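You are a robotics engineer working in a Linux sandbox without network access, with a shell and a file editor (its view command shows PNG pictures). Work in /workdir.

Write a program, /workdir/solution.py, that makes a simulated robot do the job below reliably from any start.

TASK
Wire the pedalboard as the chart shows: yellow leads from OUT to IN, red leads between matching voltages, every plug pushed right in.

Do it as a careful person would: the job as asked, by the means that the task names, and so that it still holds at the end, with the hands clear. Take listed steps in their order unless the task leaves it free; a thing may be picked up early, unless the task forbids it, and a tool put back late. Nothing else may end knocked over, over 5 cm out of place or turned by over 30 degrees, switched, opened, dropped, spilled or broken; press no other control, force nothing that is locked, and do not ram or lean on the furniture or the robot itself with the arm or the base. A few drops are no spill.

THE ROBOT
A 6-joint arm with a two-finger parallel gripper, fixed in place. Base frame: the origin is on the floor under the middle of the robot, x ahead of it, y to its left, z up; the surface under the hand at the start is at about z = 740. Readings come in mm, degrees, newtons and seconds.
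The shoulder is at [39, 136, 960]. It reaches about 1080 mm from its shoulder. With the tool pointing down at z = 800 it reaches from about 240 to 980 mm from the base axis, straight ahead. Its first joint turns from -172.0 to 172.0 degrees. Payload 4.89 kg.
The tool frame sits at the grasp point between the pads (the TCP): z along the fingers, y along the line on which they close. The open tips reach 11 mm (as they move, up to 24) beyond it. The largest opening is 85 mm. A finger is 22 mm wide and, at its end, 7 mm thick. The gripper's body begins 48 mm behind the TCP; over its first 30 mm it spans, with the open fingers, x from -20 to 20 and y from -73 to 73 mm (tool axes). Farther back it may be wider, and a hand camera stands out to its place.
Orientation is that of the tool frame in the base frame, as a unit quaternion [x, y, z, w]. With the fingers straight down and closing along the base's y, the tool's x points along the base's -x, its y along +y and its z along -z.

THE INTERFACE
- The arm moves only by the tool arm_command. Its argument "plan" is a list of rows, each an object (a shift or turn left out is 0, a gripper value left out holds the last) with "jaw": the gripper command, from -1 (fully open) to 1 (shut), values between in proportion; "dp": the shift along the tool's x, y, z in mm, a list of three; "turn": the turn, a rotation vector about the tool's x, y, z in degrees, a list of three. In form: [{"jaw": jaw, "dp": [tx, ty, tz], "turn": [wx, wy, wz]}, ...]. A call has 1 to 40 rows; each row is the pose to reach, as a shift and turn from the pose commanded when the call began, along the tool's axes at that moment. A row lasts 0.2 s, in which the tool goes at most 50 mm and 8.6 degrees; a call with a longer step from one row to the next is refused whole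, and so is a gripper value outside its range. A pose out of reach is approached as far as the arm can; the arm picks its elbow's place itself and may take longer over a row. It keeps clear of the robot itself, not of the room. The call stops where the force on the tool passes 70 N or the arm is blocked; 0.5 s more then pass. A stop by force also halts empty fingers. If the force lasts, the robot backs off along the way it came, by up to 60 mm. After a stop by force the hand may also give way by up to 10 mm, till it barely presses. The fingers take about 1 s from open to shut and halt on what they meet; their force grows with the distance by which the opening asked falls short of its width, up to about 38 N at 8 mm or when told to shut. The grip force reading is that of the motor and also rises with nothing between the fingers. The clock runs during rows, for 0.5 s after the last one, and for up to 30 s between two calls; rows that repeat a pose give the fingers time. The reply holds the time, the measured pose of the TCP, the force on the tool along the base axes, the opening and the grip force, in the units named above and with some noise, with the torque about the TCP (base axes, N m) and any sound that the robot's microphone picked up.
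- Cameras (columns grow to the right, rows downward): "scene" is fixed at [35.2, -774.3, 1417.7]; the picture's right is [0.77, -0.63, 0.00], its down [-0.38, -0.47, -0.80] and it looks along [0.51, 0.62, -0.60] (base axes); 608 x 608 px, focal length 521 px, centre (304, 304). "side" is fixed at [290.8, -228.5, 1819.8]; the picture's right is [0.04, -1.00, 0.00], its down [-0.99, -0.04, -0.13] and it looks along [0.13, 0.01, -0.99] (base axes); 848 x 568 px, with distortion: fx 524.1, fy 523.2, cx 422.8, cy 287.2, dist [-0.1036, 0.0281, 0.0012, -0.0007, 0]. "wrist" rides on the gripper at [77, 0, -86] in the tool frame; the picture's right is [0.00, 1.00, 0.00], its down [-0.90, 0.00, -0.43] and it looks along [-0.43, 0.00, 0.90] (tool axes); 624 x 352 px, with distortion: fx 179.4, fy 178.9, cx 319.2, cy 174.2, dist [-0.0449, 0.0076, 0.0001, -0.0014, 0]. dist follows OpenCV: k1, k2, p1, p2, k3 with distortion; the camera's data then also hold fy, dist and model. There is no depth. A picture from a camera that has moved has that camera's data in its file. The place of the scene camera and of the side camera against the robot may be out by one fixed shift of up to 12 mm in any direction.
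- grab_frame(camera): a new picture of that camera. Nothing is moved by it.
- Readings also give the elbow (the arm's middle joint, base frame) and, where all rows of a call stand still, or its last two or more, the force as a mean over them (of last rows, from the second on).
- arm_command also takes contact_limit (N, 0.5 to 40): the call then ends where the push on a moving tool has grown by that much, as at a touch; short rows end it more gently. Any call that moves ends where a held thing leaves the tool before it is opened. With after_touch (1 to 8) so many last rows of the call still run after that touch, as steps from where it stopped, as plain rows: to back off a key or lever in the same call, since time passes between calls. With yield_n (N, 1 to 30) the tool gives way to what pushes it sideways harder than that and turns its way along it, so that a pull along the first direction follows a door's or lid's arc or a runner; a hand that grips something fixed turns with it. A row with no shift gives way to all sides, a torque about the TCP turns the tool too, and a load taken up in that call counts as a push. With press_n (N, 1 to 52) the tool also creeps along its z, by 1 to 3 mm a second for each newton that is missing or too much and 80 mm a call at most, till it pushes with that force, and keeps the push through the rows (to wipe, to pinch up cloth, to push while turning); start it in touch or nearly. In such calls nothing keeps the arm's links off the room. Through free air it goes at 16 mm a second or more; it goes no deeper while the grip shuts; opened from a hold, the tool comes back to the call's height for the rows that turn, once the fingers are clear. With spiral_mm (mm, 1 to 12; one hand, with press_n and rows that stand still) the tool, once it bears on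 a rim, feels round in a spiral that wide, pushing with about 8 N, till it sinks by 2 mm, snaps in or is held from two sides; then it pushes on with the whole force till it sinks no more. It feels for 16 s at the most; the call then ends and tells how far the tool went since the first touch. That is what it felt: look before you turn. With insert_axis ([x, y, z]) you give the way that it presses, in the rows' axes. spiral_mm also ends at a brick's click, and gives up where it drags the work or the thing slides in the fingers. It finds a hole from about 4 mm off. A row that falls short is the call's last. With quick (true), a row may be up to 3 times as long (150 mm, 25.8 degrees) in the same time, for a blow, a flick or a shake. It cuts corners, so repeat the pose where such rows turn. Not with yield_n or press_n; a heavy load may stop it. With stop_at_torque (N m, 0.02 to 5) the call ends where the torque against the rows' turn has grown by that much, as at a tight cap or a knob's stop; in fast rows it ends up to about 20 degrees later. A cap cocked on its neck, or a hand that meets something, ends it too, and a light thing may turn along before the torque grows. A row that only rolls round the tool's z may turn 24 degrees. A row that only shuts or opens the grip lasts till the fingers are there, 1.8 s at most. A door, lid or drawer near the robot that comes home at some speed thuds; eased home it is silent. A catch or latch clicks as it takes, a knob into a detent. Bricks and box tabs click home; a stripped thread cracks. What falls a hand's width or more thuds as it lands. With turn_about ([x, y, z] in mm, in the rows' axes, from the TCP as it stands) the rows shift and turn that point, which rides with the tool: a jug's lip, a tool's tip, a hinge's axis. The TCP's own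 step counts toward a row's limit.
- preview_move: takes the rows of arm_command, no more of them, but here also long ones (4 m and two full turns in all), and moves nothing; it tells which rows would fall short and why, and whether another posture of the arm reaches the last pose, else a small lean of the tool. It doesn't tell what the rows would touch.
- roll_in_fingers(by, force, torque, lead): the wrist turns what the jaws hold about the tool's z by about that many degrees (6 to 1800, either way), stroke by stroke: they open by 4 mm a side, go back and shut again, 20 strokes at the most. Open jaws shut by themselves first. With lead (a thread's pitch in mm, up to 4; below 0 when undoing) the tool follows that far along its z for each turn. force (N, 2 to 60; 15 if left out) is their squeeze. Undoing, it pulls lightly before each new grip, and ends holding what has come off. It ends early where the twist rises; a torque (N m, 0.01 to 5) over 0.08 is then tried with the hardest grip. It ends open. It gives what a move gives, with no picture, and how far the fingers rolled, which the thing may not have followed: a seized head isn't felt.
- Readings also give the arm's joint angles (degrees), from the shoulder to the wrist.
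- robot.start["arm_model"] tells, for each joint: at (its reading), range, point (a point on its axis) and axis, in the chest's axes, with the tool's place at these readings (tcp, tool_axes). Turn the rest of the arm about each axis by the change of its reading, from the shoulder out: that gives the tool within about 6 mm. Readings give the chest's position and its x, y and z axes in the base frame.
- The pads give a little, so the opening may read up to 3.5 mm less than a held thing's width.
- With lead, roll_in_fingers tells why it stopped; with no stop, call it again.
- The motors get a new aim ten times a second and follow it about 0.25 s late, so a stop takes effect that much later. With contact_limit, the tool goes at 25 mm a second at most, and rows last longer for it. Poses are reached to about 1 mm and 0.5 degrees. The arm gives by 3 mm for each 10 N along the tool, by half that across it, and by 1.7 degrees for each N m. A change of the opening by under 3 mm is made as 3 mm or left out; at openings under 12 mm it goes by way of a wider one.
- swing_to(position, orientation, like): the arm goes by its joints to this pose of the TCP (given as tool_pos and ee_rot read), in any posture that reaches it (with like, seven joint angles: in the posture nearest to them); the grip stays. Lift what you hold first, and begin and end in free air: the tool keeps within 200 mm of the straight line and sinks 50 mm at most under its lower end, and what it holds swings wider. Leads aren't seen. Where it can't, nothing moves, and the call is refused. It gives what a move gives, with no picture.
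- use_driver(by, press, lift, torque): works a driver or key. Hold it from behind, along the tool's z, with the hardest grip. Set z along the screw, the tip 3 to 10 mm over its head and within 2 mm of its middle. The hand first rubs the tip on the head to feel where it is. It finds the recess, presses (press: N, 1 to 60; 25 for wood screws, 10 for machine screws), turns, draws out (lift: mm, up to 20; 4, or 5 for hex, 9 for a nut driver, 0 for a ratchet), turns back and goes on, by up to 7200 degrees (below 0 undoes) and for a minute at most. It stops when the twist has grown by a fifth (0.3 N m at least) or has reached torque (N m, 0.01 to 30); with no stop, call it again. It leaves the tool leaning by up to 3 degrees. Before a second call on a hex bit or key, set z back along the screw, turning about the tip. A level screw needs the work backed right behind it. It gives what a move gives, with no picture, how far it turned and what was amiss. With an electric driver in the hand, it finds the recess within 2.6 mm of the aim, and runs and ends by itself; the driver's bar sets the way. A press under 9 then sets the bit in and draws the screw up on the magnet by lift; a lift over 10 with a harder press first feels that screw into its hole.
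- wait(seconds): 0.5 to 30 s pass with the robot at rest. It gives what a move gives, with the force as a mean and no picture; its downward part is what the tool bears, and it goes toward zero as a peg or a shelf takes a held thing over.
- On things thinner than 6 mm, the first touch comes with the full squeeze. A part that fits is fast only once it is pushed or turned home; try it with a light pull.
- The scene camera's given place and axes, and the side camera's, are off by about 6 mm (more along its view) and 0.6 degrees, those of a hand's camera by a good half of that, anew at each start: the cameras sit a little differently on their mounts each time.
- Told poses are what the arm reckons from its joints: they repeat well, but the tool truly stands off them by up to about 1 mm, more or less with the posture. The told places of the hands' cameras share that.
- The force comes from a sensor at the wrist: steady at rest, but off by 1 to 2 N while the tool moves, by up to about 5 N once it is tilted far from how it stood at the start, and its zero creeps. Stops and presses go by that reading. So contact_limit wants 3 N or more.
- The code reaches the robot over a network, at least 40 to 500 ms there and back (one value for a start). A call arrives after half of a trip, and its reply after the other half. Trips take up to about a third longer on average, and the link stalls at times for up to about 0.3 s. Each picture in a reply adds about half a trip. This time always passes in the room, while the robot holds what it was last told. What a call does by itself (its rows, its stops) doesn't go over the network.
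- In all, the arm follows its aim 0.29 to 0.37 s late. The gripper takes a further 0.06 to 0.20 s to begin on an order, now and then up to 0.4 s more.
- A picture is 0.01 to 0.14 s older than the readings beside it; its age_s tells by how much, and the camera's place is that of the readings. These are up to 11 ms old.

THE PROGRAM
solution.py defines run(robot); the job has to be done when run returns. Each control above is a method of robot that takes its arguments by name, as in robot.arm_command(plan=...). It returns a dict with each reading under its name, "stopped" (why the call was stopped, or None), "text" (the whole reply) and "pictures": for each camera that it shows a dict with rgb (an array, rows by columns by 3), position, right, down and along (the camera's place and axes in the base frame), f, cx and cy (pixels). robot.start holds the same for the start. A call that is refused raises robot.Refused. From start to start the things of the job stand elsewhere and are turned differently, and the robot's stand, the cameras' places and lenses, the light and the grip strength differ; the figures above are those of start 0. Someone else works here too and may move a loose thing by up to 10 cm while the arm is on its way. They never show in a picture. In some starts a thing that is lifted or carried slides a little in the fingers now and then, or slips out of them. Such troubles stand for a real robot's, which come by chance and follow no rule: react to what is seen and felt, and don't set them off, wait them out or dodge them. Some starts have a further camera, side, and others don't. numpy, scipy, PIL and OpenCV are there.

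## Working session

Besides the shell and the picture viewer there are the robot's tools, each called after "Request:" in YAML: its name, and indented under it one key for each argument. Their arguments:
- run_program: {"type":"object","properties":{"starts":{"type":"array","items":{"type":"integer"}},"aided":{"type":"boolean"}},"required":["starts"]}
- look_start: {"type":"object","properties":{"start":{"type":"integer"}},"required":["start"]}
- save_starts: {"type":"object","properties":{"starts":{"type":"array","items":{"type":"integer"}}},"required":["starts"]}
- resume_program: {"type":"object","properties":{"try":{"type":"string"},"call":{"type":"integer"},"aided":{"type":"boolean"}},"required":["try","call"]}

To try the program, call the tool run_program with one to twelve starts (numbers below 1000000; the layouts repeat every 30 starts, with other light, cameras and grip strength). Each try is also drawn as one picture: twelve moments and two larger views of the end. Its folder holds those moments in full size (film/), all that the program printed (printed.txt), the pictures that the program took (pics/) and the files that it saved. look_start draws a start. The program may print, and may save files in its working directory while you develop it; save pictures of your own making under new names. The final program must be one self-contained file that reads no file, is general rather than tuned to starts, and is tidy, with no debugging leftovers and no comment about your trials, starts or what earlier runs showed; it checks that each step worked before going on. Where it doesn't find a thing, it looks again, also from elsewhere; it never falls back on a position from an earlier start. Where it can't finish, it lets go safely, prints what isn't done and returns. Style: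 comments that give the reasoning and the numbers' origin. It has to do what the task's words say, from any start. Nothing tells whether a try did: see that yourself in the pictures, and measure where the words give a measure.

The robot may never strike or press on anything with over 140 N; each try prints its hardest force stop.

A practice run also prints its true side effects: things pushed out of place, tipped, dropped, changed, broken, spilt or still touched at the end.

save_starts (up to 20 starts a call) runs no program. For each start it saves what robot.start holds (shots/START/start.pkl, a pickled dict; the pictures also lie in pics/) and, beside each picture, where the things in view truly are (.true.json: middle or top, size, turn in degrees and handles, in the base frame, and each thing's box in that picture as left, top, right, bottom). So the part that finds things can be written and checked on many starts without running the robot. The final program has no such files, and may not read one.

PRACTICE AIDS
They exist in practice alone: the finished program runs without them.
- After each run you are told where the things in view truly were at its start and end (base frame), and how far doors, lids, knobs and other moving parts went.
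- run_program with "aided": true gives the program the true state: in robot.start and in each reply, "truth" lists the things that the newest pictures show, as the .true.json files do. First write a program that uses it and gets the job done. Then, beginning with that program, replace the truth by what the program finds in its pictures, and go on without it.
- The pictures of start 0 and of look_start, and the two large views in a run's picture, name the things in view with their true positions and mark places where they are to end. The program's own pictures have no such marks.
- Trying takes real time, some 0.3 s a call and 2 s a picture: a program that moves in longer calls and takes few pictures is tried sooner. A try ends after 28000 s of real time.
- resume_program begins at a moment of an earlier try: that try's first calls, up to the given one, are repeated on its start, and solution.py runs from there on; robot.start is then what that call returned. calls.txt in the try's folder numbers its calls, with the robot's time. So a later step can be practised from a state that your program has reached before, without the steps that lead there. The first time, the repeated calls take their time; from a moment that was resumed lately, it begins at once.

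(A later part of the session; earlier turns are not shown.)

Request:
run_program:
  starts: [1350,1352,1353,1354,1356,1357,1358,1359,1360,1361,1362,1364]
  aided: false

```text
start 1350: the program ran to its end; ended at 911 s after 481 calls; force stops 0; side effects: none; picture: runs/050_start1350/film.png
truly, at the start (base frame, mm): yellow patch lead middle [476.0, -523.0, 744.0]; yellow patch plug middle [455.0, -442.0, 747.0], turned 20.0 degrees; yellow patch plug middle [497.0, -442.0, 747.0], turned 163.0 degrees; yellow patch lead middle [595.0, -546.0, 744.0]; yellow patch plug middle [546.0, -479.0, 747.0], turned 41.0 degrees; yellow patch plug middle [585.0, -463.0, 747.0], turned -176.0 degrees; yellow patch lead middle [654.0, -468.0, 744.0]; yellow patch plug middle [663.0, -386.0, 747.0], turned -1.0 degrees; yellow patch plug middle [702.0, -401.0, 747.0], turned 142.0 degrees; red power lead middle [350.0, 242.0, 742.0]; red power plug middle [368.0, 147.0, 746.0], turned -160.0 degrees; red power plug middle [406.0, 164.0, 746.0], turned -159.0 degrees; red power lead middle [429.0, 192.0, 742.0]; red power plug middle [431.0, 95.0, 746.0], turned 20.0 degrees; red power plug middle [471.0, 107.0, 746.0], turned -169.0 degrees; red power lead middle [601.0, 236.0, 742.0]
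truly, at the end (base frame, mm): yellow patch lead middle [514.0, -63.0, 876.0]; yellow patch plug middle [520.0, -84.0, 811.0], turned 11.0 degrees; yellow patch plug middle [521.0, -39.0, 811.0], turned 6.0 degrees; yellow patch lead middle [523.0, -272.0, 891.0]; yellow patch plug middle [519.0, -295.0, 811.0], turned 12.0 degrees; yellow patch plug middle [519.0, -250.0, 811.0], turned 7.0 degrees; yellow patch lead middle [524.0, -167.0, 892.0]; yellow patch plug middle [520.0, -190.0, 812.0], turned 10.0 degrees; yellow patch plug middle [520.0, -144.0, 812.0], turned 6.0 degrees; red power lead middle [546.0, -246.0, 851.0]; red power plug middle [518.0, -326.0, 820.0], turned 175.0 degrees; red power plug middle [596.0, -258.0, 819.0], turned -100.0 degrees; red power lead middle [576.0, -96.0, 871.0]; red power plug middle [596.0, -198.0, 819.0], turned -134.0 degrees; red power plug middle [521.0, -10.0, 819.0], turned 165.0 degrees; red power lead middle [578.0, -75.0, 843.0]
All seven leads are plugged in.

start 1352: the program ran to its end; ended at 1070 s after 516 calls; force stops 0; side effects: none; picture: runs/050_start1352/film.png
truly, at the start (base frame, mm): yellow patch lead middle [574.0, -564.0, 744.0]; yellow patch plug middle [578.0, -481.0, 747.0], turned 2.0 degrees; yellow patch plug middle [618.0, -494.0, 747.0], turned 145.0 degrees; yellow patch lead middle [693.0, -537.0, 744.0]; yellow patch plug middle [663.0, -459.0, 747.0], turned 27.0 degrees; yellow patch plug middle [705.0, -454.0, 747.0], turned 170.0 degrees; yellow patch lead middle [811.0, -560.0, 744.0]; yellow patch plug middle [761.0, -494.0, 747.0], turned 42.0 degrees; yellow patch plug middle [800.0, -478.0, 747.0], turned -175.0 degrees; red power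 lead middle [562.0, 164.0, 742.0]; red power plug middle [529.0, 73.0, 746.0], turned 5.0 degrees; red power plug middle [571.0, 68.0, 746.0], turned 159.0 degrees; red power lead middle [676.0, 233.0, 744.0]; red power plug middle [622.0, 154.0, 746.0], turned 152.0 degrees; red power plug middle [656.0, 138.0, 746.0], turned 158.0 degrees; red power lead middle [721.0, 205.0, 742.0]
truly, at the end (base frame, mm): yellow patch lead middle [723.0, -57.0, 857.0]; yellow patch plug middle [742.0, -73.0, 811.0], turned -4.0 degrees; yellow patch plug middle [740.0, -28.0, 811.0], turned -10.0 degrees; yellow patch lead middle [745.0, -150.0, 885.0]; yellow patch plug middle [746.0, -179.0, 811.0], turned 11.0 degrees; yellow patch plug middle [744.0, -133.0, 811.0], turned 8.0 degrees; yellow patch lead middle [752.0, -262.0, 889.0]; yellow patch plug middle [750.0, -284.0, 811.0], turned -6.0 degrees; yellow patch plug middle [748.0, -239.0, 811.0], turned -12.0 degrees; red power lead middle [776.0, -232.0, 852.0]; red power plug middle [751.0, -314.0, 819.0], turned -178.0 degrees; red power plug middle [825.0, -243.0, 819.0], turned -94.0 degrees; red power lead middle [796.0, -63.0, 840.0]; red power plug middle [743.0, -103.0, 820.0], turned 143.0 degrees; red power plug middle [821.0, -123.0, 819.0], turned -93.0 degrees; red power lead middle [773.0, -107.0, 841.0]
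All seven leads are plugged in.

start 1353: the program ran to its end; ended at 1064 s after 485 calls; force stops 0; side effects: none; picture: runs/050_start1353/film.png
truly, at the start (base frame, mm): yellow patch lead middle [592.0, -375.0, 744.0]; yellow patch plug middle [563.0, -297.0, 747.0], turned 25.0 degrees; yellow patch plug middle [605.0, -293.0, 747.0], turned 169.0 degrees; yellow patch lead middle [702.0, -498.0, 744.0]; yellow patch plug middle [685.0, -417.0, 747.0], turned 17.0 degrees; yellow patch plug middle [727.0, -419.0, 747.0], turned 160.0 degrees; yellow patch lead middle [819.0, -516.0, 744.0]; yellow patch plug middle [788.0, -439.0, 747.0], turned 27.0 degrees; yellow patch plug middle [830.0, -433.0, 747.0], turned 170.0 degrees; red power lead middle [566.0, 233.0, 742.0]; red power plug middle [515.0, 151.0, 746.0], turned -7.0 degrees; red power plug middle [555.0, 137.0, 746.0], turned 147.0 degrees; red power lead middle [662.0, 301.0, 742.0]; red power plug middle [619.0, 215.0, 746.0], turned -5.0 degrees; red power plug middle [660.0, 205.0, 746.0], turned 156.0 degrees; red power lead middle [717.0, 284.0, 742.0]
truly, at the end (base frame, mm): yellow patch lead middle [741.0, -14.0, 859.0]; yellow patch plug middle [760.0, -23.0, 811.0], turned -6.0 degrees; yellow patch plug middle [760.0, 22.0, 811.0], turned -10.0 degrees; yellow patch lead middle [764.0, -105.0, 891.0]; yellow patch plug middle [760.0, -129.0, 811.0], turned 10.0 degrees; yellow patch plug middle [760.0, -83.0, 811.0], turned 6.0 degrees; yellow patch lead middle [762.0, -213.0, 889.0]; yellow patch plug middle [760.0, -234.0, 813.0], turned -8.0 degrees; yellow patch plug middle [760.0, -189.0, 811.0], turned -13.0 degrees; red power lead middle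 [789.0, -183.0, 853.0]; red power plug middle [761.0, -264.0, 819.0], turned 170.0 degrees; red power plug middle [837.0, -196.0, 819.0], turned -100.0 degrees; red power lead middle [816.0, -35.0, 869.0]; red power plug middle [837.0, -136.0, 819.0], turned -129.0 degrees; red power plug middle [760.0, 52.0, 819.0], turned -175.0 degrees; red power lead middle [795.0, -10.0, 858.0]
All seven leads are plugged in.

start 1354: the program ran to its end; ended at 992 s after 445 calls; force stops 0; side effects: none; picture: runs/050_start1354/film.png
truly, at the start (base frame, mm): yellow patch lead middle [378.0, -508.0, 744.0]; yellow patch plug middle [371.0, -425.0, 747.0], turned 10.0 degrees; yellow patch plug middle [412.0, -433.0, 747.0], turned 153.0 degrees; yellow patch lead middle [542.0, -527.0, 744.0]; yellow patch plug middle [538.0, -444.0, 747.0], turned 8.0 degrees; yellow patch plug middle [579.0, -453.0, 747.0], turned 151.0 degrees; yellow patch lead middle [633.0, -534.0, 744.0]; yellow patch plug middle [619.0, -452.0, 747.0], turned 15.0 degrees; yellow patch plug middle [661.0, -456.0, 747.0], turned 158.0 degrees; red power lead middle [433.0, 174.0, 742.0]; red power plug middle [378.0, 95.0, 746.0], turned -10.0 degrees; red power plug middle [417.0, 79.0, 746.0], turned 139.0 degrees; red power lead middle [496.0, 236.0, 742.0]; red power plug middle [483.0, 140.0, 746.0], turned 12.0 degrees; red power plug middle [524.0, 144.0, 746.0], turned 171.0 degrees; red power lead middle [569.0, 266.0, 742.0]
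truly, at the end (base frame, mm): yellow patch lead middle [592.0, -165.0, 891.0]; yellow patch plug middle [588.0, -187.0, 811.0], turned -5.0 degrees; yellow patch plug middle [587.0, -140.0, 811.0], turned -7.0 degrees; yellow patch lead middle [586.0, -266.0, 888.0]; yellow patch plug middle [590.0, -292.0, 811.0], turned 12.0 degrees; yellow patch plug middle [589.0, -246.0, 811.0], turned 7.0 degrees; yellow patch lead middle [590.0, -57.0, 892.0]; yellow patch plug middle [587.0, -81.0, 812.0], turned 11.0 degrees; yellow patch plug middle [586.0, -36.0, 811.0], turned 6.0 degrees; red power lead middle [622.0, -243.0, 879.0]; red power plug middle [589.0, -322.0, 820.0], turned 176.0 degrees; red power plug middle [666.0, -252.0, 819.0], turned -91.0 degrees; red power lead middle [642.0, -92.0, 872.0]; red power plug middle [665.0, -192.0, 819.0], turned -123.0 degrees; red power plug middle [585.0, -6.0, 819.0], turned -176.0 degrees; red power lead middle [646.0, -72.0, 862.0]
All seven leads are plugged in.

start 1356: the program ran to its end; ended at 1047 s after 501 calls; force stops 0; side effects: none; picture: runs/050_start1356/film.png
truly, at the start (base frame, mm): yellow patch lead middle [584.0, -602.0, 744.0]; yellow patch plug middle [594.0, -519.0, 747.0], turned -2.0 degrees; yellow patch plug middle [633.0, -535.0, 747.0], turned 141.0 degrees; yellow patch lead middle [729.0, -598.0, 744.0]; yellow patch plug middle [695.0, -523.0, 747.0], turned 29.0 degrees; yellow patch plug middle [737.0, -516.0, 747.0], turned 172.0 degrees; yellow patch lead middle [793.0, -616.0, 744.0]; yellow patch plug middle [778.0, -534.0, 747.0], turned 16.0 degrees; yellow patch plug middle [820.0, -537.0, 747.0], turned 159.0 degrees; red power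 lead middle [532.0, 181.0, 742.0]; red power plug middle [543.0, 85.0, 746.0], turned 31.0 degrees; red power plug middle [582.0, 98.0, 746.0], turned -175.0 degrees; red power lead middle [635.0, 189.0, 742.0]; red power plug middle [628.0, 93.0, 746.0], turned 20.0 degrees; red power plug middle [669.0, 99.0, 746.0], turned 175.0 degrees; red power lead middle [740.0, 178.0, 742.0]
truly, at the end (base frame, mm): yellow patch lead middle [686.0, -96.0, 891.0]; yellow patch plug middle [678.0, -118.0, 811.0], turned 3.0 degrees; yellow patch plug middle [686.0, -74.0, 811.0], turned -2.0 degrees; yellow patch lead middle [646.0, -301.0, 889.0]; yellow patch plug middle [640.0, -326.0, 811.0], turned -2.0 degrees; yellow patch plug middle [648.0, -281.0, 811.0], turned -4.0 degrees; yellow patch lead middle [666.0, -202.0, 891.0]; yellow patch plug middle [659.0, -223.0, 811.0], turned -16.0 degrees; yellow patch plug middle [667.0, -177.0, 811.0], turned -20.0 degrees; red power lead middle [677.0, -282.0, 847.0]; red power plug middle [635.0, -356.0, 819.0], turned 155.0 degrees; red power plug middle [723.0, -302.0, 819.0], turned -108.0 degrees; red power lead middle [726.0, -141.0, 876.0]; red power plug middle [734.0, -243.0, 819.0], turned -129.0 degrees; red power plug middle [691.0, -45.0, 819.0], turned 177.0 degrees; red power lead middle [743.0, -129.0, 834.0]
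All seven leads are plugged in.

start 1357: the program ran to its end; ended at 980 s after 483 calls; force stops 0; side effects: none; picture: runs/050_start1357/film.png
truly, at the start (base frame, mm): yellow patch lead middle [484.0, -527.0, 747.0]; yellow patch plug middle [524.0, -461.0, 750.0], turned -59.0 degrees; yellow patch plug middle [549.0, -489.0, 747.0], turned -63.0 degrees; yellow patch lead middle [630.0, -535.0, 744.0]; yellow patch plug middle [628.0, -453.0, 747.0], turned -7.0 degrees; yellow patch plug middle [665.0, -459.0, 747.0], turned 158.0 degrees; yellow patch lead middle [751.0, -537.0, 744.0]; yellow patch plug middle [723.0, -459.0, 747.0], turned 25.0 degrees; yellow patch plug middle [765.0, -455.0, 747.0], turned 168.0 degrees; red power lead middle [485.0, 212.0, 742.0]; red power plug middle [486.0, 115.0, 746.0], turned 25.0 degrees; red power plug middle [526.0, 125.0, 746.0], turned 179.0 degrees; red power lead middle [598.0, 248.0, 742.0]; red power plug middle [565.0, 157.0, 746.0], turned 5.0 degrees; red power plug middle [606.0, 152.0, 746.0], turned 159.0 degrees; red power lead middle [663.0, 197.0, 742.0]
truly, at the end (base frame, mm): yellow patch lead middle [612.0, -163.0, 891.0]; yellow patch plug middle [615.0, -141.0, 811.0], turned 178.0 degrees; yellow patch plug middle [615.0, -187.0, 811.0], turned 179.0 degrees; yellow patch lead middle [616.0, -58.0, 887.0]; yellow patch plug middle [614.0, -81.0, 811.0], turned 10.0 degrees; yellow patch plug middle [613.0, -36.0, 811.0], turned 7.0 degrees; yellow patch lead middle [616.0, -266.0, 889.0]; yellow patch plug middle [617.0, -292.0, 811.0], turned 7.0 degrees; yellow patch plug middle [616.0, -247.0, 811.0], turned 5.0 degrees; red power lead middle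 [653.0, -243.0, 877.0]; red power plug middle [618.0, -323.0, 820.0], turned 179.0 degrees; red power plug middle [693.0, -253.0, 819.0], turned -93.0 degrees; red power lead middle [666.0, -93.0, 879.0]; red power plug middle [693.0, -193.0, 819.0], turned -129.0 degrees; red power plug middle [613.0, -6.0, 819.0], turned -172.0 degrees; red power lead middle [648.0, -85.0, 897.0]
Setback with the lead between TREMOLO IN and DRIVE OUT: the lead's other plug is not in sight.
All seven leads are plugged in.

start 1358: the program ran to its end; ended at 1032 s after 491 calls; force stops 0; side effects: none; picture: runs/050_start1358/film.png
truly, at the start (base frame, mm): yellow patch lead middle [570.0, -363.0, 744.0]; yellow patch plug middle [533.0, -288.0, 747.0], turned 32.0 degrees; yellow patch plug middle [575.0, -280.0, 747.0], turned 175.0 degrees; yellow patch lead middle [723.0, -365.0, 744.0]; yellow patch plug middle [700.0, -286.0, 747.0], turned 22.0 degrees; yellow patch plug middle [742.0, -284.0, 747.0], turned 165.0 degrees; yellow patch lead middle [798.0, -370.0, 744.0]; yellow patch plug middle [777.0, -290.0, 747.0], turned 21.0 degrees; yellow patch plug middle [819.0, -290.0, 747.0], turned 163.0 degrees; red power lead middle [570.0, 365.0, 742.0]; red power plug middle [519.0, 283.0, 746.0], turned -7.0 degrees; red power plug middle [559.0, 269.0, 746.0], turned 147.0 degrees; red power lead middle [637.0, 365.0, 742.0]; red power plug middle [616.0, 270.0, 746.0], turned 12.0 degrees; red power plug middle [658.0, 271.0, 746.0], turned 166.0 degrees; red power lead middle [761.0, 400.0, 742.0]
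truly, at the end (base frame, mm): yellow patch lead middle [660.0, 97.0, 860.0]; yellow patch plug middle [686.0, 83.0, 811.0], turned 0.0 degrees; yellow patch plug middle [681.0, 128.0, 812.0], turned -4.0 degrees; yellow patch lead middle [698.0, 5.0, 891.0]; yellow patch plug middle [696.0, -22.0, 811.0], turned 15.0 degrees; yellow patch plug middle [691.0, 24.0, 811.0], turned 11.0 degrees; yellow patch lead middle [706.0, -111.0, 882.0]; yellow patch plug middle [705.0, -127.0, 811.0], turned 15.0 degrees; yellow patch plug middle [701.0, -82.0, 811.0], turned 12.0 degrees; red power lead middle [746.0, 79.0, 871.0]; red power plug middle [773.0, -22.0, 819.0], turned -120.0 degrees; red power plug middle [679.0, 158.0, 820.0], turned -170.0 degrees; red power lead middle [739.0, 94.0, 832.0]; red power plug middle [688.0, 54.0, 819.0], turned 163.0 degrees; red power plug middle [767.0, 38.0, 819.0], turned -93.0 degrees; red power lead middle [722.0, 51.0, 861.0]
All seven leads are plugged in.

start 1359: the program ran to its end; ended at 1069 s after 473 calls; force stops 0; side effects: none; picture: runs/050_start1359/film.png
truly, at the start (base frame, mm): yellow patch lead middle [422.0, -536.0, 744.0]; yellow patch plug middle [439.0, -455.0, 747.0], turned -6.0 degrees; yellow patch plug middle [477.0, -473.0, 747.0], turned 137.0 degrees; yellow patch lead middle [600.0, -528.0, 744.0]; yellow patch plug middle [591.0, -445.0, 747.0], turned 12.0 degrees; yellow patch plug middle [633.0, -451.0, 747.0], turned 155.0 degrees; yellow patch lead middle [705.0, -516.0, 744.0]; yellow patch plug middle [696.0, -434.0, 747.0], turned 12.0 degrees; yellow patch plug middle [737.0, -440.0, 747.0], turned 155.0 degrees; red power lead middle [421.0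, 162.0, 742.0]; red power plug middle [427.0, 66.0, 746.0], turned 28.0 degrees; red power plug middle [467.0, 78.0, 746.0], turned -177.0 degrees; red power lead middle [570.0, 229.0, 743.0]; red power plug middle [517.0, 146.0, 746.0], turned 159.0 degrees; red power plug middle [556.0, 135.0, 746.0], turned 159.0 degrees; red power lead middle [620.0, 225.0, 743.0]
truly, at the end (base frame, mm): yellow patch lead middle [636.0, -41.0, 891.0]; yellow patch plug middle [632.0, -62.0, 811.0], turned -4.0 degrees; yellow patch plug middle [633.0, -17.0, 812.0], turned -6.0 degrees; yellow patch lead middle [632.0, -144.0, 890.0]; yellow patch plug middle [630.0, -168.0, 811.0], turned 12.0 degrees; yellow patch plug middle [631.0, -122.0, 811.0], turned 6.0 degrees; yellow patch lead middle [629.0, -248.0, 889.0]; yellow patch plug middle [628.0, -273.0, 811.0], turned 10.0 degrees; yellow patch plug middle [629.0, -228.0, 811.0], turned 5.0 degrees; red power lead middle [658.0, -222.0, 849.0]; red power plug middle [628.0, -303.0, 819.0], turned 177.0 degrees; red power plug middle [706.0, -236.0, 820.0], turned -104.0 degrees; red power lead middle [689.0, -73.0, 866.0]; red power plug middle [707.0, -176.0, 820.0], turned -134.0 degrees; red power plug middle [633.0, 13.0, 819.0], turned -180.0 degrees; red power lead middle [685.0, -59.0, 834.0]
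All seven leads are plugged in.

start 1360: the program ran to its end; ended at 946 s after 471 calls; force stops 0; side effects: none; picture: runs/050_start1360/film.png
truly, at the start (base frame, mm): yellow patch lead middle [375.0, -591.0, 744.0]; yellow patch plug middle [372.0, -508.0, 747.0], turned 8.0 degrees; yellow patch plug middle [413.0, -517.0, 747.0], turned 151.0 degrees; yellow patch lead middle [556.0, -584.0, 744.0]; yellow patch plug middle [521.0, -510.0, 747.0], turned 31.0 degrees; yellow patch plug middle [562.0, -502.0, 747.0], turned 174.0 degrees; yellow patch lead middle [681.0, -599.0, 744.0]; yellow patch plug middle [642.0, -526.0, 747.0], turned 33.0 degrees; yellow patch plug middle [683.0, -516.0, 747.0], turned 177.0 degrees; red power lead middle [409.0, 194.0, 742.0]; red power plug middle [384.0, 101.0, 746.0], turned 10.0 degrees; red power plug middle [426.0, 99.0, 746.0], turned 164.0 degrees; red power lead middle [501.0, 205.0, 742.0]; red power plug middle [476.0, 112.0, 746.0], turned 9.0 degrees; red power plug middle [518.0, 110.0, 746.0], turned 164.0 degrees; red power lead middle [571.0, 183.0, 742.0]
truly, at the end (base frame, mm): yellow patch lead middle [550.0, -211.0, 891.0]; yellow patch plug middle [550.0, -233.0, 811.0], turned -1.0 degrees; yellow patch plug middle [545.0, -188.0, 811.0], turned -5.0 degrees; yellow patch lead middle [543.0, -103.0, 890.0]; yellow patch plug middle [538.0, -128.0, 811.0], turned 10.0 degrees; yellow patch plug middle [533.0, -83.0, 811.0], turned 9.0 degrees; yellow patch lead middle [563.0, -314.0, 891.0]; yellow patch plug middle [561.0, -338.0, 811.0], turned 21.0 degrees; yellow patch plug middle [556.0, -293.0, 811.0], turned 15.0 degrees; red power lead middle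 [584.0, -283.0, 861.0]; red power plug middle [565.0, -368.0, 819.0], turned -168.0 degrees; red power plug middle [634.0, -292.0, 819.0], turned -90.0 degrees; red power lead middle [595.0, -133.0, 875.0]; red power plug middle [627.0, -232.0, 820.0], turned -124.0 degrees; red power plug middle [530.0, -54.0, 819.0], turned -165.0 degrees; red power lead middle [573.0, -119.0, 885.0]
All seven leads are plugged in.

start 1361: the program ran to its end; ended at 1194 s after 572 calls; force stops 0; side effects: none; picture: runs/050_start1361/film.png
truly, at the start (base frame, mm): yellow patch lead middle [565.0, -482.0, 744.0]; yellow patch plug middle [581.0, -401.0, 747.0], turned -6.0 degrees; yellow patch plug middle [619.0, -419.0, 747.0], turned 138.0 degrees; yellow patch lead middle [756.0, -472.0, 744.0]; yellow patch plug middle [725.0, -395.0, 747.0], turned 28.0 degrees; yellow patch plug middle [766.0, -389.0, 747.0], turned 171.0 degrees; yellow patch lead middle [824.0, -499.0, 744.0]; yellow patch plug middle [815.0, -417.0, 747.0], turned 12.0 degrees; yellow patch plug middle [857.0, -423.0, 747.0], turned 155.0 degrees; red power lead middle [575.0, 308.0, 742.0]; red power plug middle [570.0, 212.0, 746.0], turned 21.0 degrees; red power plug middle [612.0, 218.0, 746.0], turned 176.0 degrees; red power lead middle [733.0, 274.0, 742.0]; red power plug middle [671.0, 206.0, 746.0], turned 145.0 degrees; red power plug middle [704.0, 178.0, 746.0], turned 120.0 degrees; red power lead middle [755.0, 271.0, 745.0]
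truly, at the end (base frame, mm): yellow patch lead middle [694.0, 7.0, 889.0]; yellow patch plug middle [697.0, -14.0, 811.0], turned -1.0 degrees; yellow patch plug middle [692.0, 31.0, 811.0], turned -4.0 degrees; yellow patch lead middle [708.0, -95.0, 891.0]; yellow patch plug middle [709.0, -119.0, 811.0], turned 13.0 degrees; yellow patch plug middle [704.0, -73.0, 812.0], turned 13.0 degrees; yellow patch lead middle [723.0, -200.0, 891.0]; yellow patch plug middle [720.0, -224.0, 811.0], turned 11.0 degrees; yellow patch plug middle [715.0, -179.0, 811.0], turned 11.0 degrees; red power lead middle [752.0, -20.0, 878.0]; red power plug middle [786.0, -118.0, 820.0], turned -122.0 degrees; red power plug middle [689.0, 60.0, 820.0], turned -164.0 degrees; red power lead middle [758.0, -4.0, 837.0]; red power plug middle [701.0, -44.0, 820.0], turned 136.0 degrees; red power plug middle [780.0, -58.0, 820.0], turned -90.0 degrees; red power lead middle [725.0, -51.0, 874.0]
All seven leads are plugged in.

start 1362: the program ran to its end; ended at 1477 s after 655 calls; force stops 0; side effects: none; picture: runs/050_start1362/film.png
truly, at the start (base frame, mm): yellow patch lead middle [537.0, -463.0, 744.0]; yellow patch plug middle [507.0, -386.0, 747.0], turned 26.0 degrees; yellow patch plug middle [549.0, -381.0, 747.0], turned 169.0 degrees; yellow patch lead middle [661.0, -593.0, 744.0]; yellow patch plug middle [618.0, -522.0, 747.0], turned 36.0 degrees; yellow patch plug middle [659.0, -510.0, 747.0], turned 179.0 degrees; yellow patch lead middle [763.0, -575.0, 744.0]; yellow patch plug middle [772.0, -492.0, 747.0], turned -1.0 degrees; yellow patch plug middle [811.0, -508.0, 747.0], turned 142.0 degrees; red power lead middle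 [508.0, 100.0, 742.0]; red power plug middle [500.0, 4.0, 746.0], turned 20.0 degrees; red power plug middle [541.0, 10.0, 746.0], turned 168.0 degrees; red power lead middle [605.0, 161.0, 745.0]; red power plug middle [555.0, 82.0, 746.0], turned 163.0 degrees; red power plug middle [596.0, 63.0, 746.0], turned 165.0 degrees; red power lead middle [632.0, 156.0, 743.0]
truly, at the end (base frame, mm): yellow patch lead middle [713.0, -100.0, 891.0]; yellow patch plug middle [705.0, -123.0, 811.0], turned 12.0 degrees; yellow patch plug middle [705.0, -78.0, 811.0], turned 4.0 degrees; yellow patch lead middle [707.0, -310.0, 891.0]; yellow patch plug middle [702.0, -334.0, 811.0], turned 2.0 degrees; yellow patch plug middle [702.0, -289.0, 811.0], turned 1.0 degrees; yellow patch lead middle [707.0, -205.0, 891.0]; yellow patch plug middle [703.0, -229.0, 811.0], turned 15.0 degrees; yellow patch plug middle [704.0, -183.0, 811.0], turned 8.0 degrees; red power lead middle [811.0, -296.0, 800.0]; red power plug middle [822.0, -230.0, 759.0], turned 65.0 degrees; red power plug middle [778.0, -297.0, 820.0], turned -103.0 degrees; red power lead middle [762.0, -134.0, 868.0]; red power plug middle [780.0, -237.0, 819.0], turned -131.0 degrees; red power plug middle [705.0, -48.0, 819.0], turned -172.0 degrees; red power lead middle [741.0, -123.0, 887.0]
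Setback with the lead between 9V and FUZZ DC: a move ended early (stopped in row 14: the force on the tool changed by as much as was asked; the commanded pose now lies on the row's line, as far along as the tool got).
Setback with the lead between 9V and FUZZ DC: there was no room to take the plug.
Setback with the lead between 9V and FUZZ DC: there was no room to take the plug.
Setback with the lead between 9V and FUZZ DC: there was no room to take the plug.
Setback with the lead between 9V and FUZZ DC: there was no room to take the plug.
Setback with the lead between 9V and FUZZ DC: there was no room to take the plug.
Setback with the lead between 9V and FUZZ DC: there was no room to take the plug.
Setback with the lead between 9V and FUZZ DC: there was no room to take the plug.
Setback with the lead between 9V and FUZZ DC: there was no room to take the plug.
Setback with the lead between 9V and FUZZ DC: there was no room to take the plug.
Setback with the lead between 9V and FUZZ DC: there was no room to take the plug.
Setback with the lead between 9V and FUZZ DC: there was no room to take the plug.
Setback with the lead between 9V and FUZZ DC: there was no room to take the plug.
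Setback with the lead between 9V and FUZZ DC: there was no room to take the plug.
Setback with the lead between 9V and FUZZ DC: there was no room to take the plug.
Setback with the lead between 9V and FUZZ DC: there was no room to take the plug.
Setback with the lead between 9V and FUZZ DC: there was no room to take the plug.
Setback with the lead between 9V and FUZZ DC: there was no room to take the plug.
Not done: the lead between 9V and FUZZ DC.

start 1364: the program ran to its end; ended at 1117 s after 542 calls; force stops 0; side effects: none; picture: runs/050_start1364/film.png
truly, at the start (base frame, mm): yellow patch lead middle [624.0, -540.0, 744.0]; yellow patch plug middle [601.0, -460.0, 747.0], turned 22.0 degrees; yellow patch plug middle [643.0, -459.0, 747.0], turned 165.0 degrees; yellow patch lead middle [713.0, -524.0, 744.0]; yellow patch plug middle [704.0, -442.0, 747.0], turned 12.0 degrees; yellow patch plug middle [745.0, -448.0, 747.0], turned 155.0 degrees; yellow patch lead middle [802.0, -522.0, 744.0]; yellow patch plug middle [825.0, -442.0, 747.0], turned -11.0 degrees; yellow patch plug middle [861.0, -464.0, 747.0], turned 132.0 degrees; red power lead middle [637.0, 216.0, 742.0]; red power plug middle [589.0, 133.0, 746.0], turned -3.0 degrees; red power plug middle [628.0, 120.0, 746.0], turned 152.0 degrees; red power lead middle [713.0, 269.0, 744.0]; red power plug middle [679.0, 181.0, 747.0], turned -178.0 degrees; red power plug middle [696.0, 180.0, 746.0], turned 175.0 degrees; red power lead middle [745.0, 249.0, 745.0]
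truly, at the end (base frame, mm): yellow patch lead middle [760.0, -53.0, 855.0]; yellow patch plug middle [776.0, -69.0, 812.0], turned 7.0 degrees; yellow patch plug middle [781.0, -25.0, 811.0], turned -1.0 degrees; yellow patch lead middle [757.0, -144.0, 871.0]; yellow patch plug middle [763.0, -174.0, 811.0], turned 9.0 degrees; yellow patch plug middle [768.0, -129.0, 811.0], turned -2.0 degrees; yellow patch lead middle [751.0, -254.0, 884.0]; yellow patch plug middle [750.0, -279.0, 811.0], turned 4.0 degrees; yellow patch plug middle [755.0, -234.0, 811.0], turned 0.0 degrees; red power lead middle [824.0, -89.0, 878.0]; red power plug middle [838.0, -191.0, 820.0], turned -127.0 degrees; red power plug middle [785.0, 5.0, 819.0], turned 176.0 degrees; red power lead middle [787.0, -250.0, 881.0]; red power plug middle [745.0, -309.0, 820.0], turned 0.0 degrees; red power plug middle [831.0, -251.0, 820.0], turned 80.0 degrees; red power lead middle [800.0, -111.0, 856.0]
Setback with the lead between 9V and FUZZ DC: there was no room to take the plug.
All seven leads are plugged in.
```

```bash
cd /workdir && md5sum solution.py && ls runs/050_start1362 runs/050_start1362/film && ls runs/050_start1362/pics | wc -l && head -5 runs/050_start1362/calls.txt && for d in runs/050_start*; do echo $d $(grep -ci snap $d/calls.txt); done
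```

```text
05b5056e58d7949b659f20be86c9924d  solution.py
runs/050_start1362:
calls.txt
film
film.png
pics
printed.txt
solution.py

runs/050_start1362/film:
00_0s.png
01_46s.png
02_90s.png
03_139s.png
04_228s.png
05_320s.png
06_509s.png
07_716s.png
08_892s.png
09_1049s.png
10_1302s.png
11_1477s.png
332
1 4.0 s arm_command
2 4.1 s grab_frame
3 7.0 s arm_command
4 7.1 s grab_frame
5 10.4 s arm_command
runs/050_start1350 0
runs/050_start1352 0
runs/050_start1353 0
runs/050_start1354 0
runs/050_start1356 0
runs/050_start1357 0
runs/050_start1358 0
runs/050_start1359 0
runs/050_start1360 0
runs/050_start1361 0
runs/050_start1362 0
runs/050_start1364 0
```

View /workdir/runs/050_start1362/film.png

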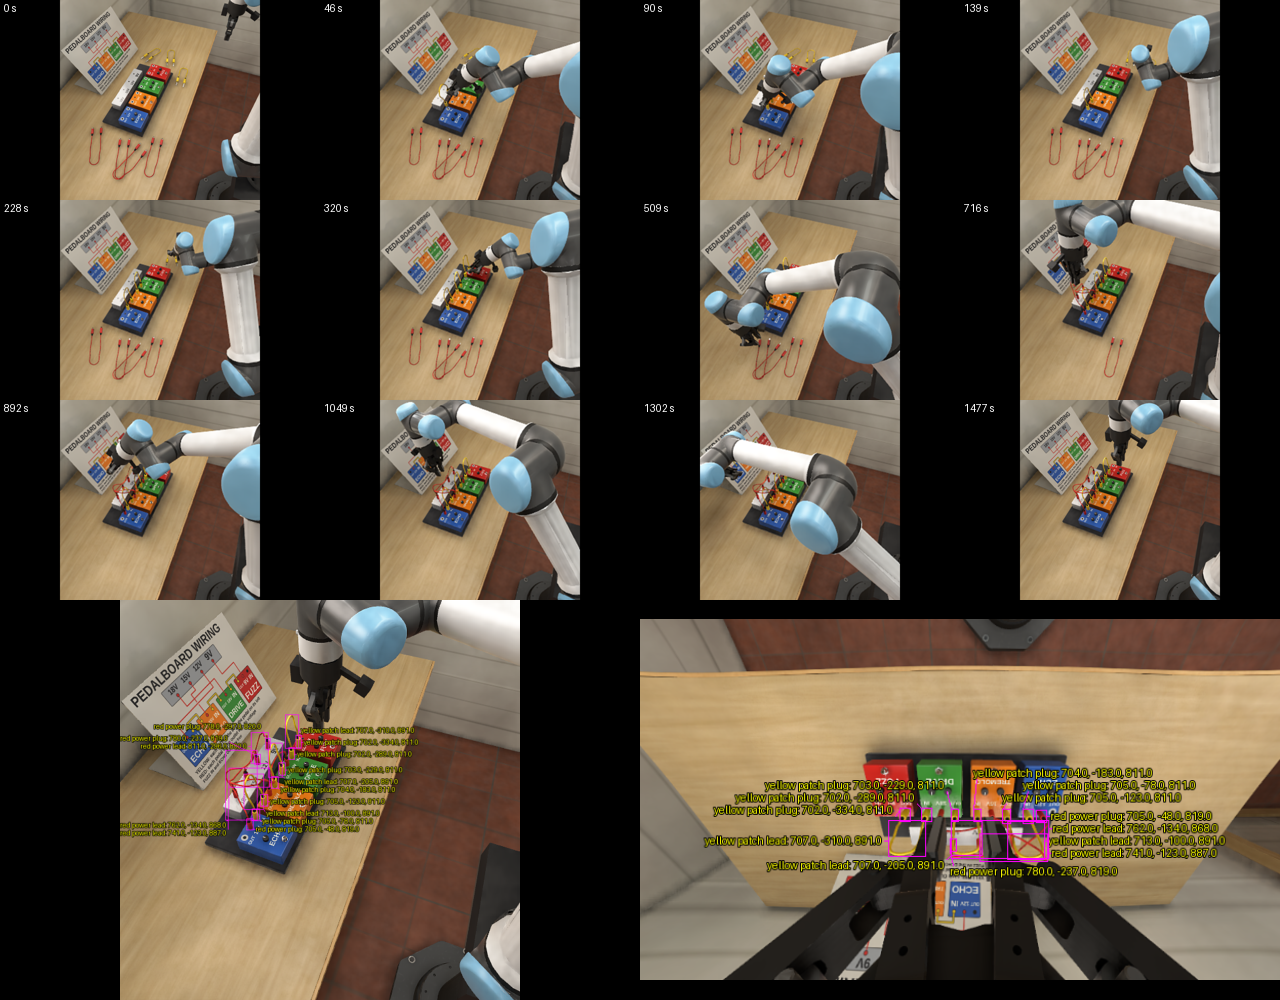

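```bash
cd /workdir && ls runs/050_start1362/pics | head -4; ls runs/050_start1362/pics | grep png | tail -75 | tr '\n' ' '; echo; awk '$2>860 && $2<1130' runs/050_start1362/calls.txt | tr '\n' ';' | cut -c1-6000; echo; cat mkres.py; cat d_cont.py
```

```text
000_scene.json
000_scene.png
000_side.json
000_side.png
452_wrist.png 458_wrist.png 461_wrist.png 471_wrist.png 477_wrist.png 481_wrist.png 485_wrist.png 498_wrist.png 500_wrist.png 502_wrist.png 504_wrist.png 506_wrist.png 509_wrist.png 512_wrist.png 514_wrist.png 519_wrist.png 522_wrist.png 524_wrist.png 528_wrist.png 531_wrist.png 533_wrist.png 538_wrist.png 541_wrist.png 543_wrist.png 546_wrist.png 548_wrist.png 551_wrist.png 556_wrist.png 560_wrist.png 565_wrist.png 568_wrist.png 570_wrist.png 577_wrist.png 581_wrist.png 583_wrist.png 587_wrist.png 590_wrist.png 592_wrist.png 596_wrist.png 599_wrist.png 601_wrist.png 606_wrist.png 609_wrist.png 611_wrist.png 615_wrist.png 618_wrist.png 620_wrist.png 623_wrist.png 625_wrist.png 629_wrist.png 633_wrist.png 637_wrist.png 642_wrist.png 645_wrist.png 647_wrist.png 655_wrist.png 658_wrist.png 660_wrist.png 664_wrist.png 667_wrist.png 669_wrist.png 673_wrist.png 676_wrist.png 679_wrist.png 683_wrist.png 686_wrist.png 688_wrist.png 692_wrist.png 695_wrist.png 697_wrist.png 700_wrist.png 702_wrist.png 706_wrist.png 710_wrist.png 714_wrist.png 
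437 860.7 s arm_command;438 864.0 s arm_command;439 867.0 s arm_command;440 877.9 s arm_command;441 879.4 s arm_command;442 882.3 s arm_command;443 883.6 s arm_command;444 891.9 s arm_command;445 895.5 s arm_command;446 895.6 s grab_frame;447 899.2 s arm_command;448 899.4 s grab_frame;449 904.1 s arm_command;450 904.3 s grab_frame;451 907.0 s arm_command;452 907.1 s grab_frame;453 911.2 s arm_command;454 911.2 s grab_frame;455 914.7 s arm_command;456 921.6 s arm_command;457 921.7 s grab_frame;458 928.8 s arm_command;459 931.4 s arm_command;460 931.4 s grab_frame;461 935.3 s arm_command;462 935.4 s grab_frame;463 938.8 s arm_command;464 945.5 s arm_command;465 946.4 s arm_command;466 946.5 s grab_frame;467 953.7 s arm_command;468 956.2 s arm_command;469 956.3 s grab_frame;470 960.2 s arm_command;471 960.2 s grab_frame;472 963.6 s arm_command;473 970.5 s arm_command;474 971.4 s arm_command;475 971.5 s grab_frame;476 978.6 s arm_command;477 981.1 s arm_command;478 981.2 s grab_frame;479 985.1 s arm_command;480 985.1 s grab_frame;481 988.4 s arm_command;482 995.1 s arm_command;483 996.0 s arm_command;484 996.1 s grab_frame;485 1003.1 s arm_command;486 1005.7 s arm_command;487 1005.7 s grab_frame;488 1009.6 s arm_command;489 1009.7 s grab_frame;490 1016.0 s arm_command;491 1019.6 s arm_command;492 1019.6 s grab_frame;493 1022.1 s arm_command;494 1022.2 s grab_frame;495 1029.2 s arm_command;496 1035.3 s arm_command;497 1035.4 s grab_frame;498 1043.4 s arm_command;499 1046.9 s arm_command;500 1049.5 s arm_command;501 1049.6 s grab_frame;502 1052.3 s arm_command;503 1055.0 s arm_command;504 1057.5 s arm_command;505 1057.6 s grab_frame;506 1060.4 s arm_command;507 1063.1 s arm_command;508 1066.8 s arm_command;509 1067.8 s arm_command;510 1067.8 s grab_frame;511 1072.7 s arm_command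;512 1076.8 s arm_command;513 1076.9 s grab_frame;514 1080.8 s arm_command;515 1080.9 s grab_frame;516 1087.9 s arm_command;517 1088.8 s arm_command;518 1090.9 s arm_command;519 1094.8 s arm_command;520 1101.5 s arm_command;521 1102.4 s arm_command;522 1102.5 s grab_frame;523 1109.5 s arm_command;524 1112.0 s arm_command;525 1112.1 s grab_frame;526 1116.0 s arm_command;527 1116.0 s grab_frame;528 1119.3 s arm_command;529 1126.1 s arm_command;530 1127.0 s arm_command;531 1127.1 s grab_frame;

# mkres.py RUN_START : prelude for resumed drivers (board, camera, chart from the run's first pictures)
exec(open('/workdir/dl.py').read())
r=sys.argv[1]; s=int(r.split('_')[1])%30
o,f,co,cf=pickle.load(open('boards.pkl','rb'))[s]
V=[kept(r,k) for k in (1,2,3,4)]; b,corr,n,e=calibrate(V,Frame(o,f)); g=white_balance(V,b)
print(f'''
def resumed(robot):
    job=Job(robot); job.room=Room(Frame({b.origin.tolist()},{b.facing}),Frame({co.tolist()},{cf}))
    job.arm.correction=np.array({corr.tolist()}); job.arm.gains=np.array({g.tolist()},np.float32)
    job.arm.opening=0.0 if job.arm.width<16 else job.arm.width
    return job
def nominal(kind,angle):
    p=Plug(kind,np.array([600.,0,750]),np.array([1.,0,0])); return p.to_tool(grasp_pose(p,UP,angle,kind.radius-.7))
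''')
def cont(robot,done,pair,tries=6):
    job=resumed(robot); room=job.room
    for p in done:
        for n in p: room.seated[n]=YELLOW if p in PATCHES else RED
    for _ in range(tries):
        try:
            job.wire(YELLOW if pair in PATCHES else RED,pair); break
        except Setback as s:
            log('SETBACK',pair,s); print(s); job.arm.look(); job.recover(pair)
    job.withdraw(); job.arm.look(); print(list(room.seated)[-2:])
```

```bash
cd /workdir && cat > fp.py <<'EOF'
# fp.py RUN_START callfrom callto cols scale : wrist pictures of a run by call number
import sys,glob,os,cv2,numpy as np
r='runs/'+sys.argv[1]; a,b,cols,sc=int(sys.argv[2]),int(sys.argv[3]),int(sys.argv[4]),float(sys.argv[5])
calls=[(int(l.split()[0]),l.split()[1]) for l in open(r+'/calls.txt') if 'grab_frame' in l]
pics=[p for p in sorted(glob.glob(r+'/pics/*.png'),key=lambda p:int(os.path.basename(p).split('_')[0])) if not os.path.basename(p).startswith('000')]
print(len(calls),len(pics))
ims=[]
for (c,t),p in zip(calls,pics):
    if a<=c<=b:
        im=cv2.resize(cv2.imread(p),None,fx=sc,fy=sc,interpolation=cv2.INTER_CUBIC)
        cv2.putText(im,f'call {c} {t}s {os.path.basename(p)}',(5,18),0,0.55,(255,255,0),2); ims.append(im)
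while len(ims)%cols: ims.append(ims[0]*0)
cv2.imwrite('/workdir/v_fp.png',np.vstack([np.hstack(ims[i:i+cols]) for i in range(0,len(ims),cols)]))
EOF
awk '$2>790 && $2<912' runs/050_start1362/calls.txt | tr '\n' ';'; python3 fp.py 050_start1362 418 462 3 1.0
```

```text
400 794.2 s arm_command;401 799.5 s arm_command;402 799.6 s grab_frame;403 801.0 s arm_command;404 802.1 s arm_command;405 803.5 s arm_command;406 804.8 s arm_command;407 805.9 s arm_command;408 806.0 s grab_frame;409 808.0 s arm_command;410 809.4 s arm_command;411 809.4 s grab_frame;412 811.4 s arm_command;413 812.9 s arm_command;414 814.4 s arm_command;415 815.7 s arm_command;416 817.0 s arm_command;417 818.4 s arm_command;418 819.5 s arm_command;419 821.5 s arm_command;420 823.2 s arm_command;421 823.3 s grab_frame;422 829.0 s arm_command;423 832.7 s arm_command;424 834.4 s arm_command;425 839.0 s arm_command;426 840.3 s arm_command;427 840.4 s grab_frame;428 846.3 s arm_command;429 848.4 s arm_command;430 848.5 s grab_frame;431 852.4 s arm_command;432 854.5 s arm_command;433 856.2 s arm_command;434 856.3 s grab_frame;435 857.7 s arm_command;436 859.2 s arm_command;437 860.7 s arm_command;438 864.0 s arm_command;439 867.0 s arm_command;440 877.9 s arm_command;441 879.4 s arm_command;442 882.3 s arm_command;443 883.6 s arm_command;444 891.9 s arm_command;445 895.5 s arm_command;446 895.6 s grab_frame;447 899.2 s arm_command;448 899.4 s grab_frame;449 904.1 s arm_command;450 904.3 s grab_frame;451 907.0 s arm_command;452 907.1 s grab_frame;453 911.2 s arm_command;454 911.2 s grab_frame;163 163
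```

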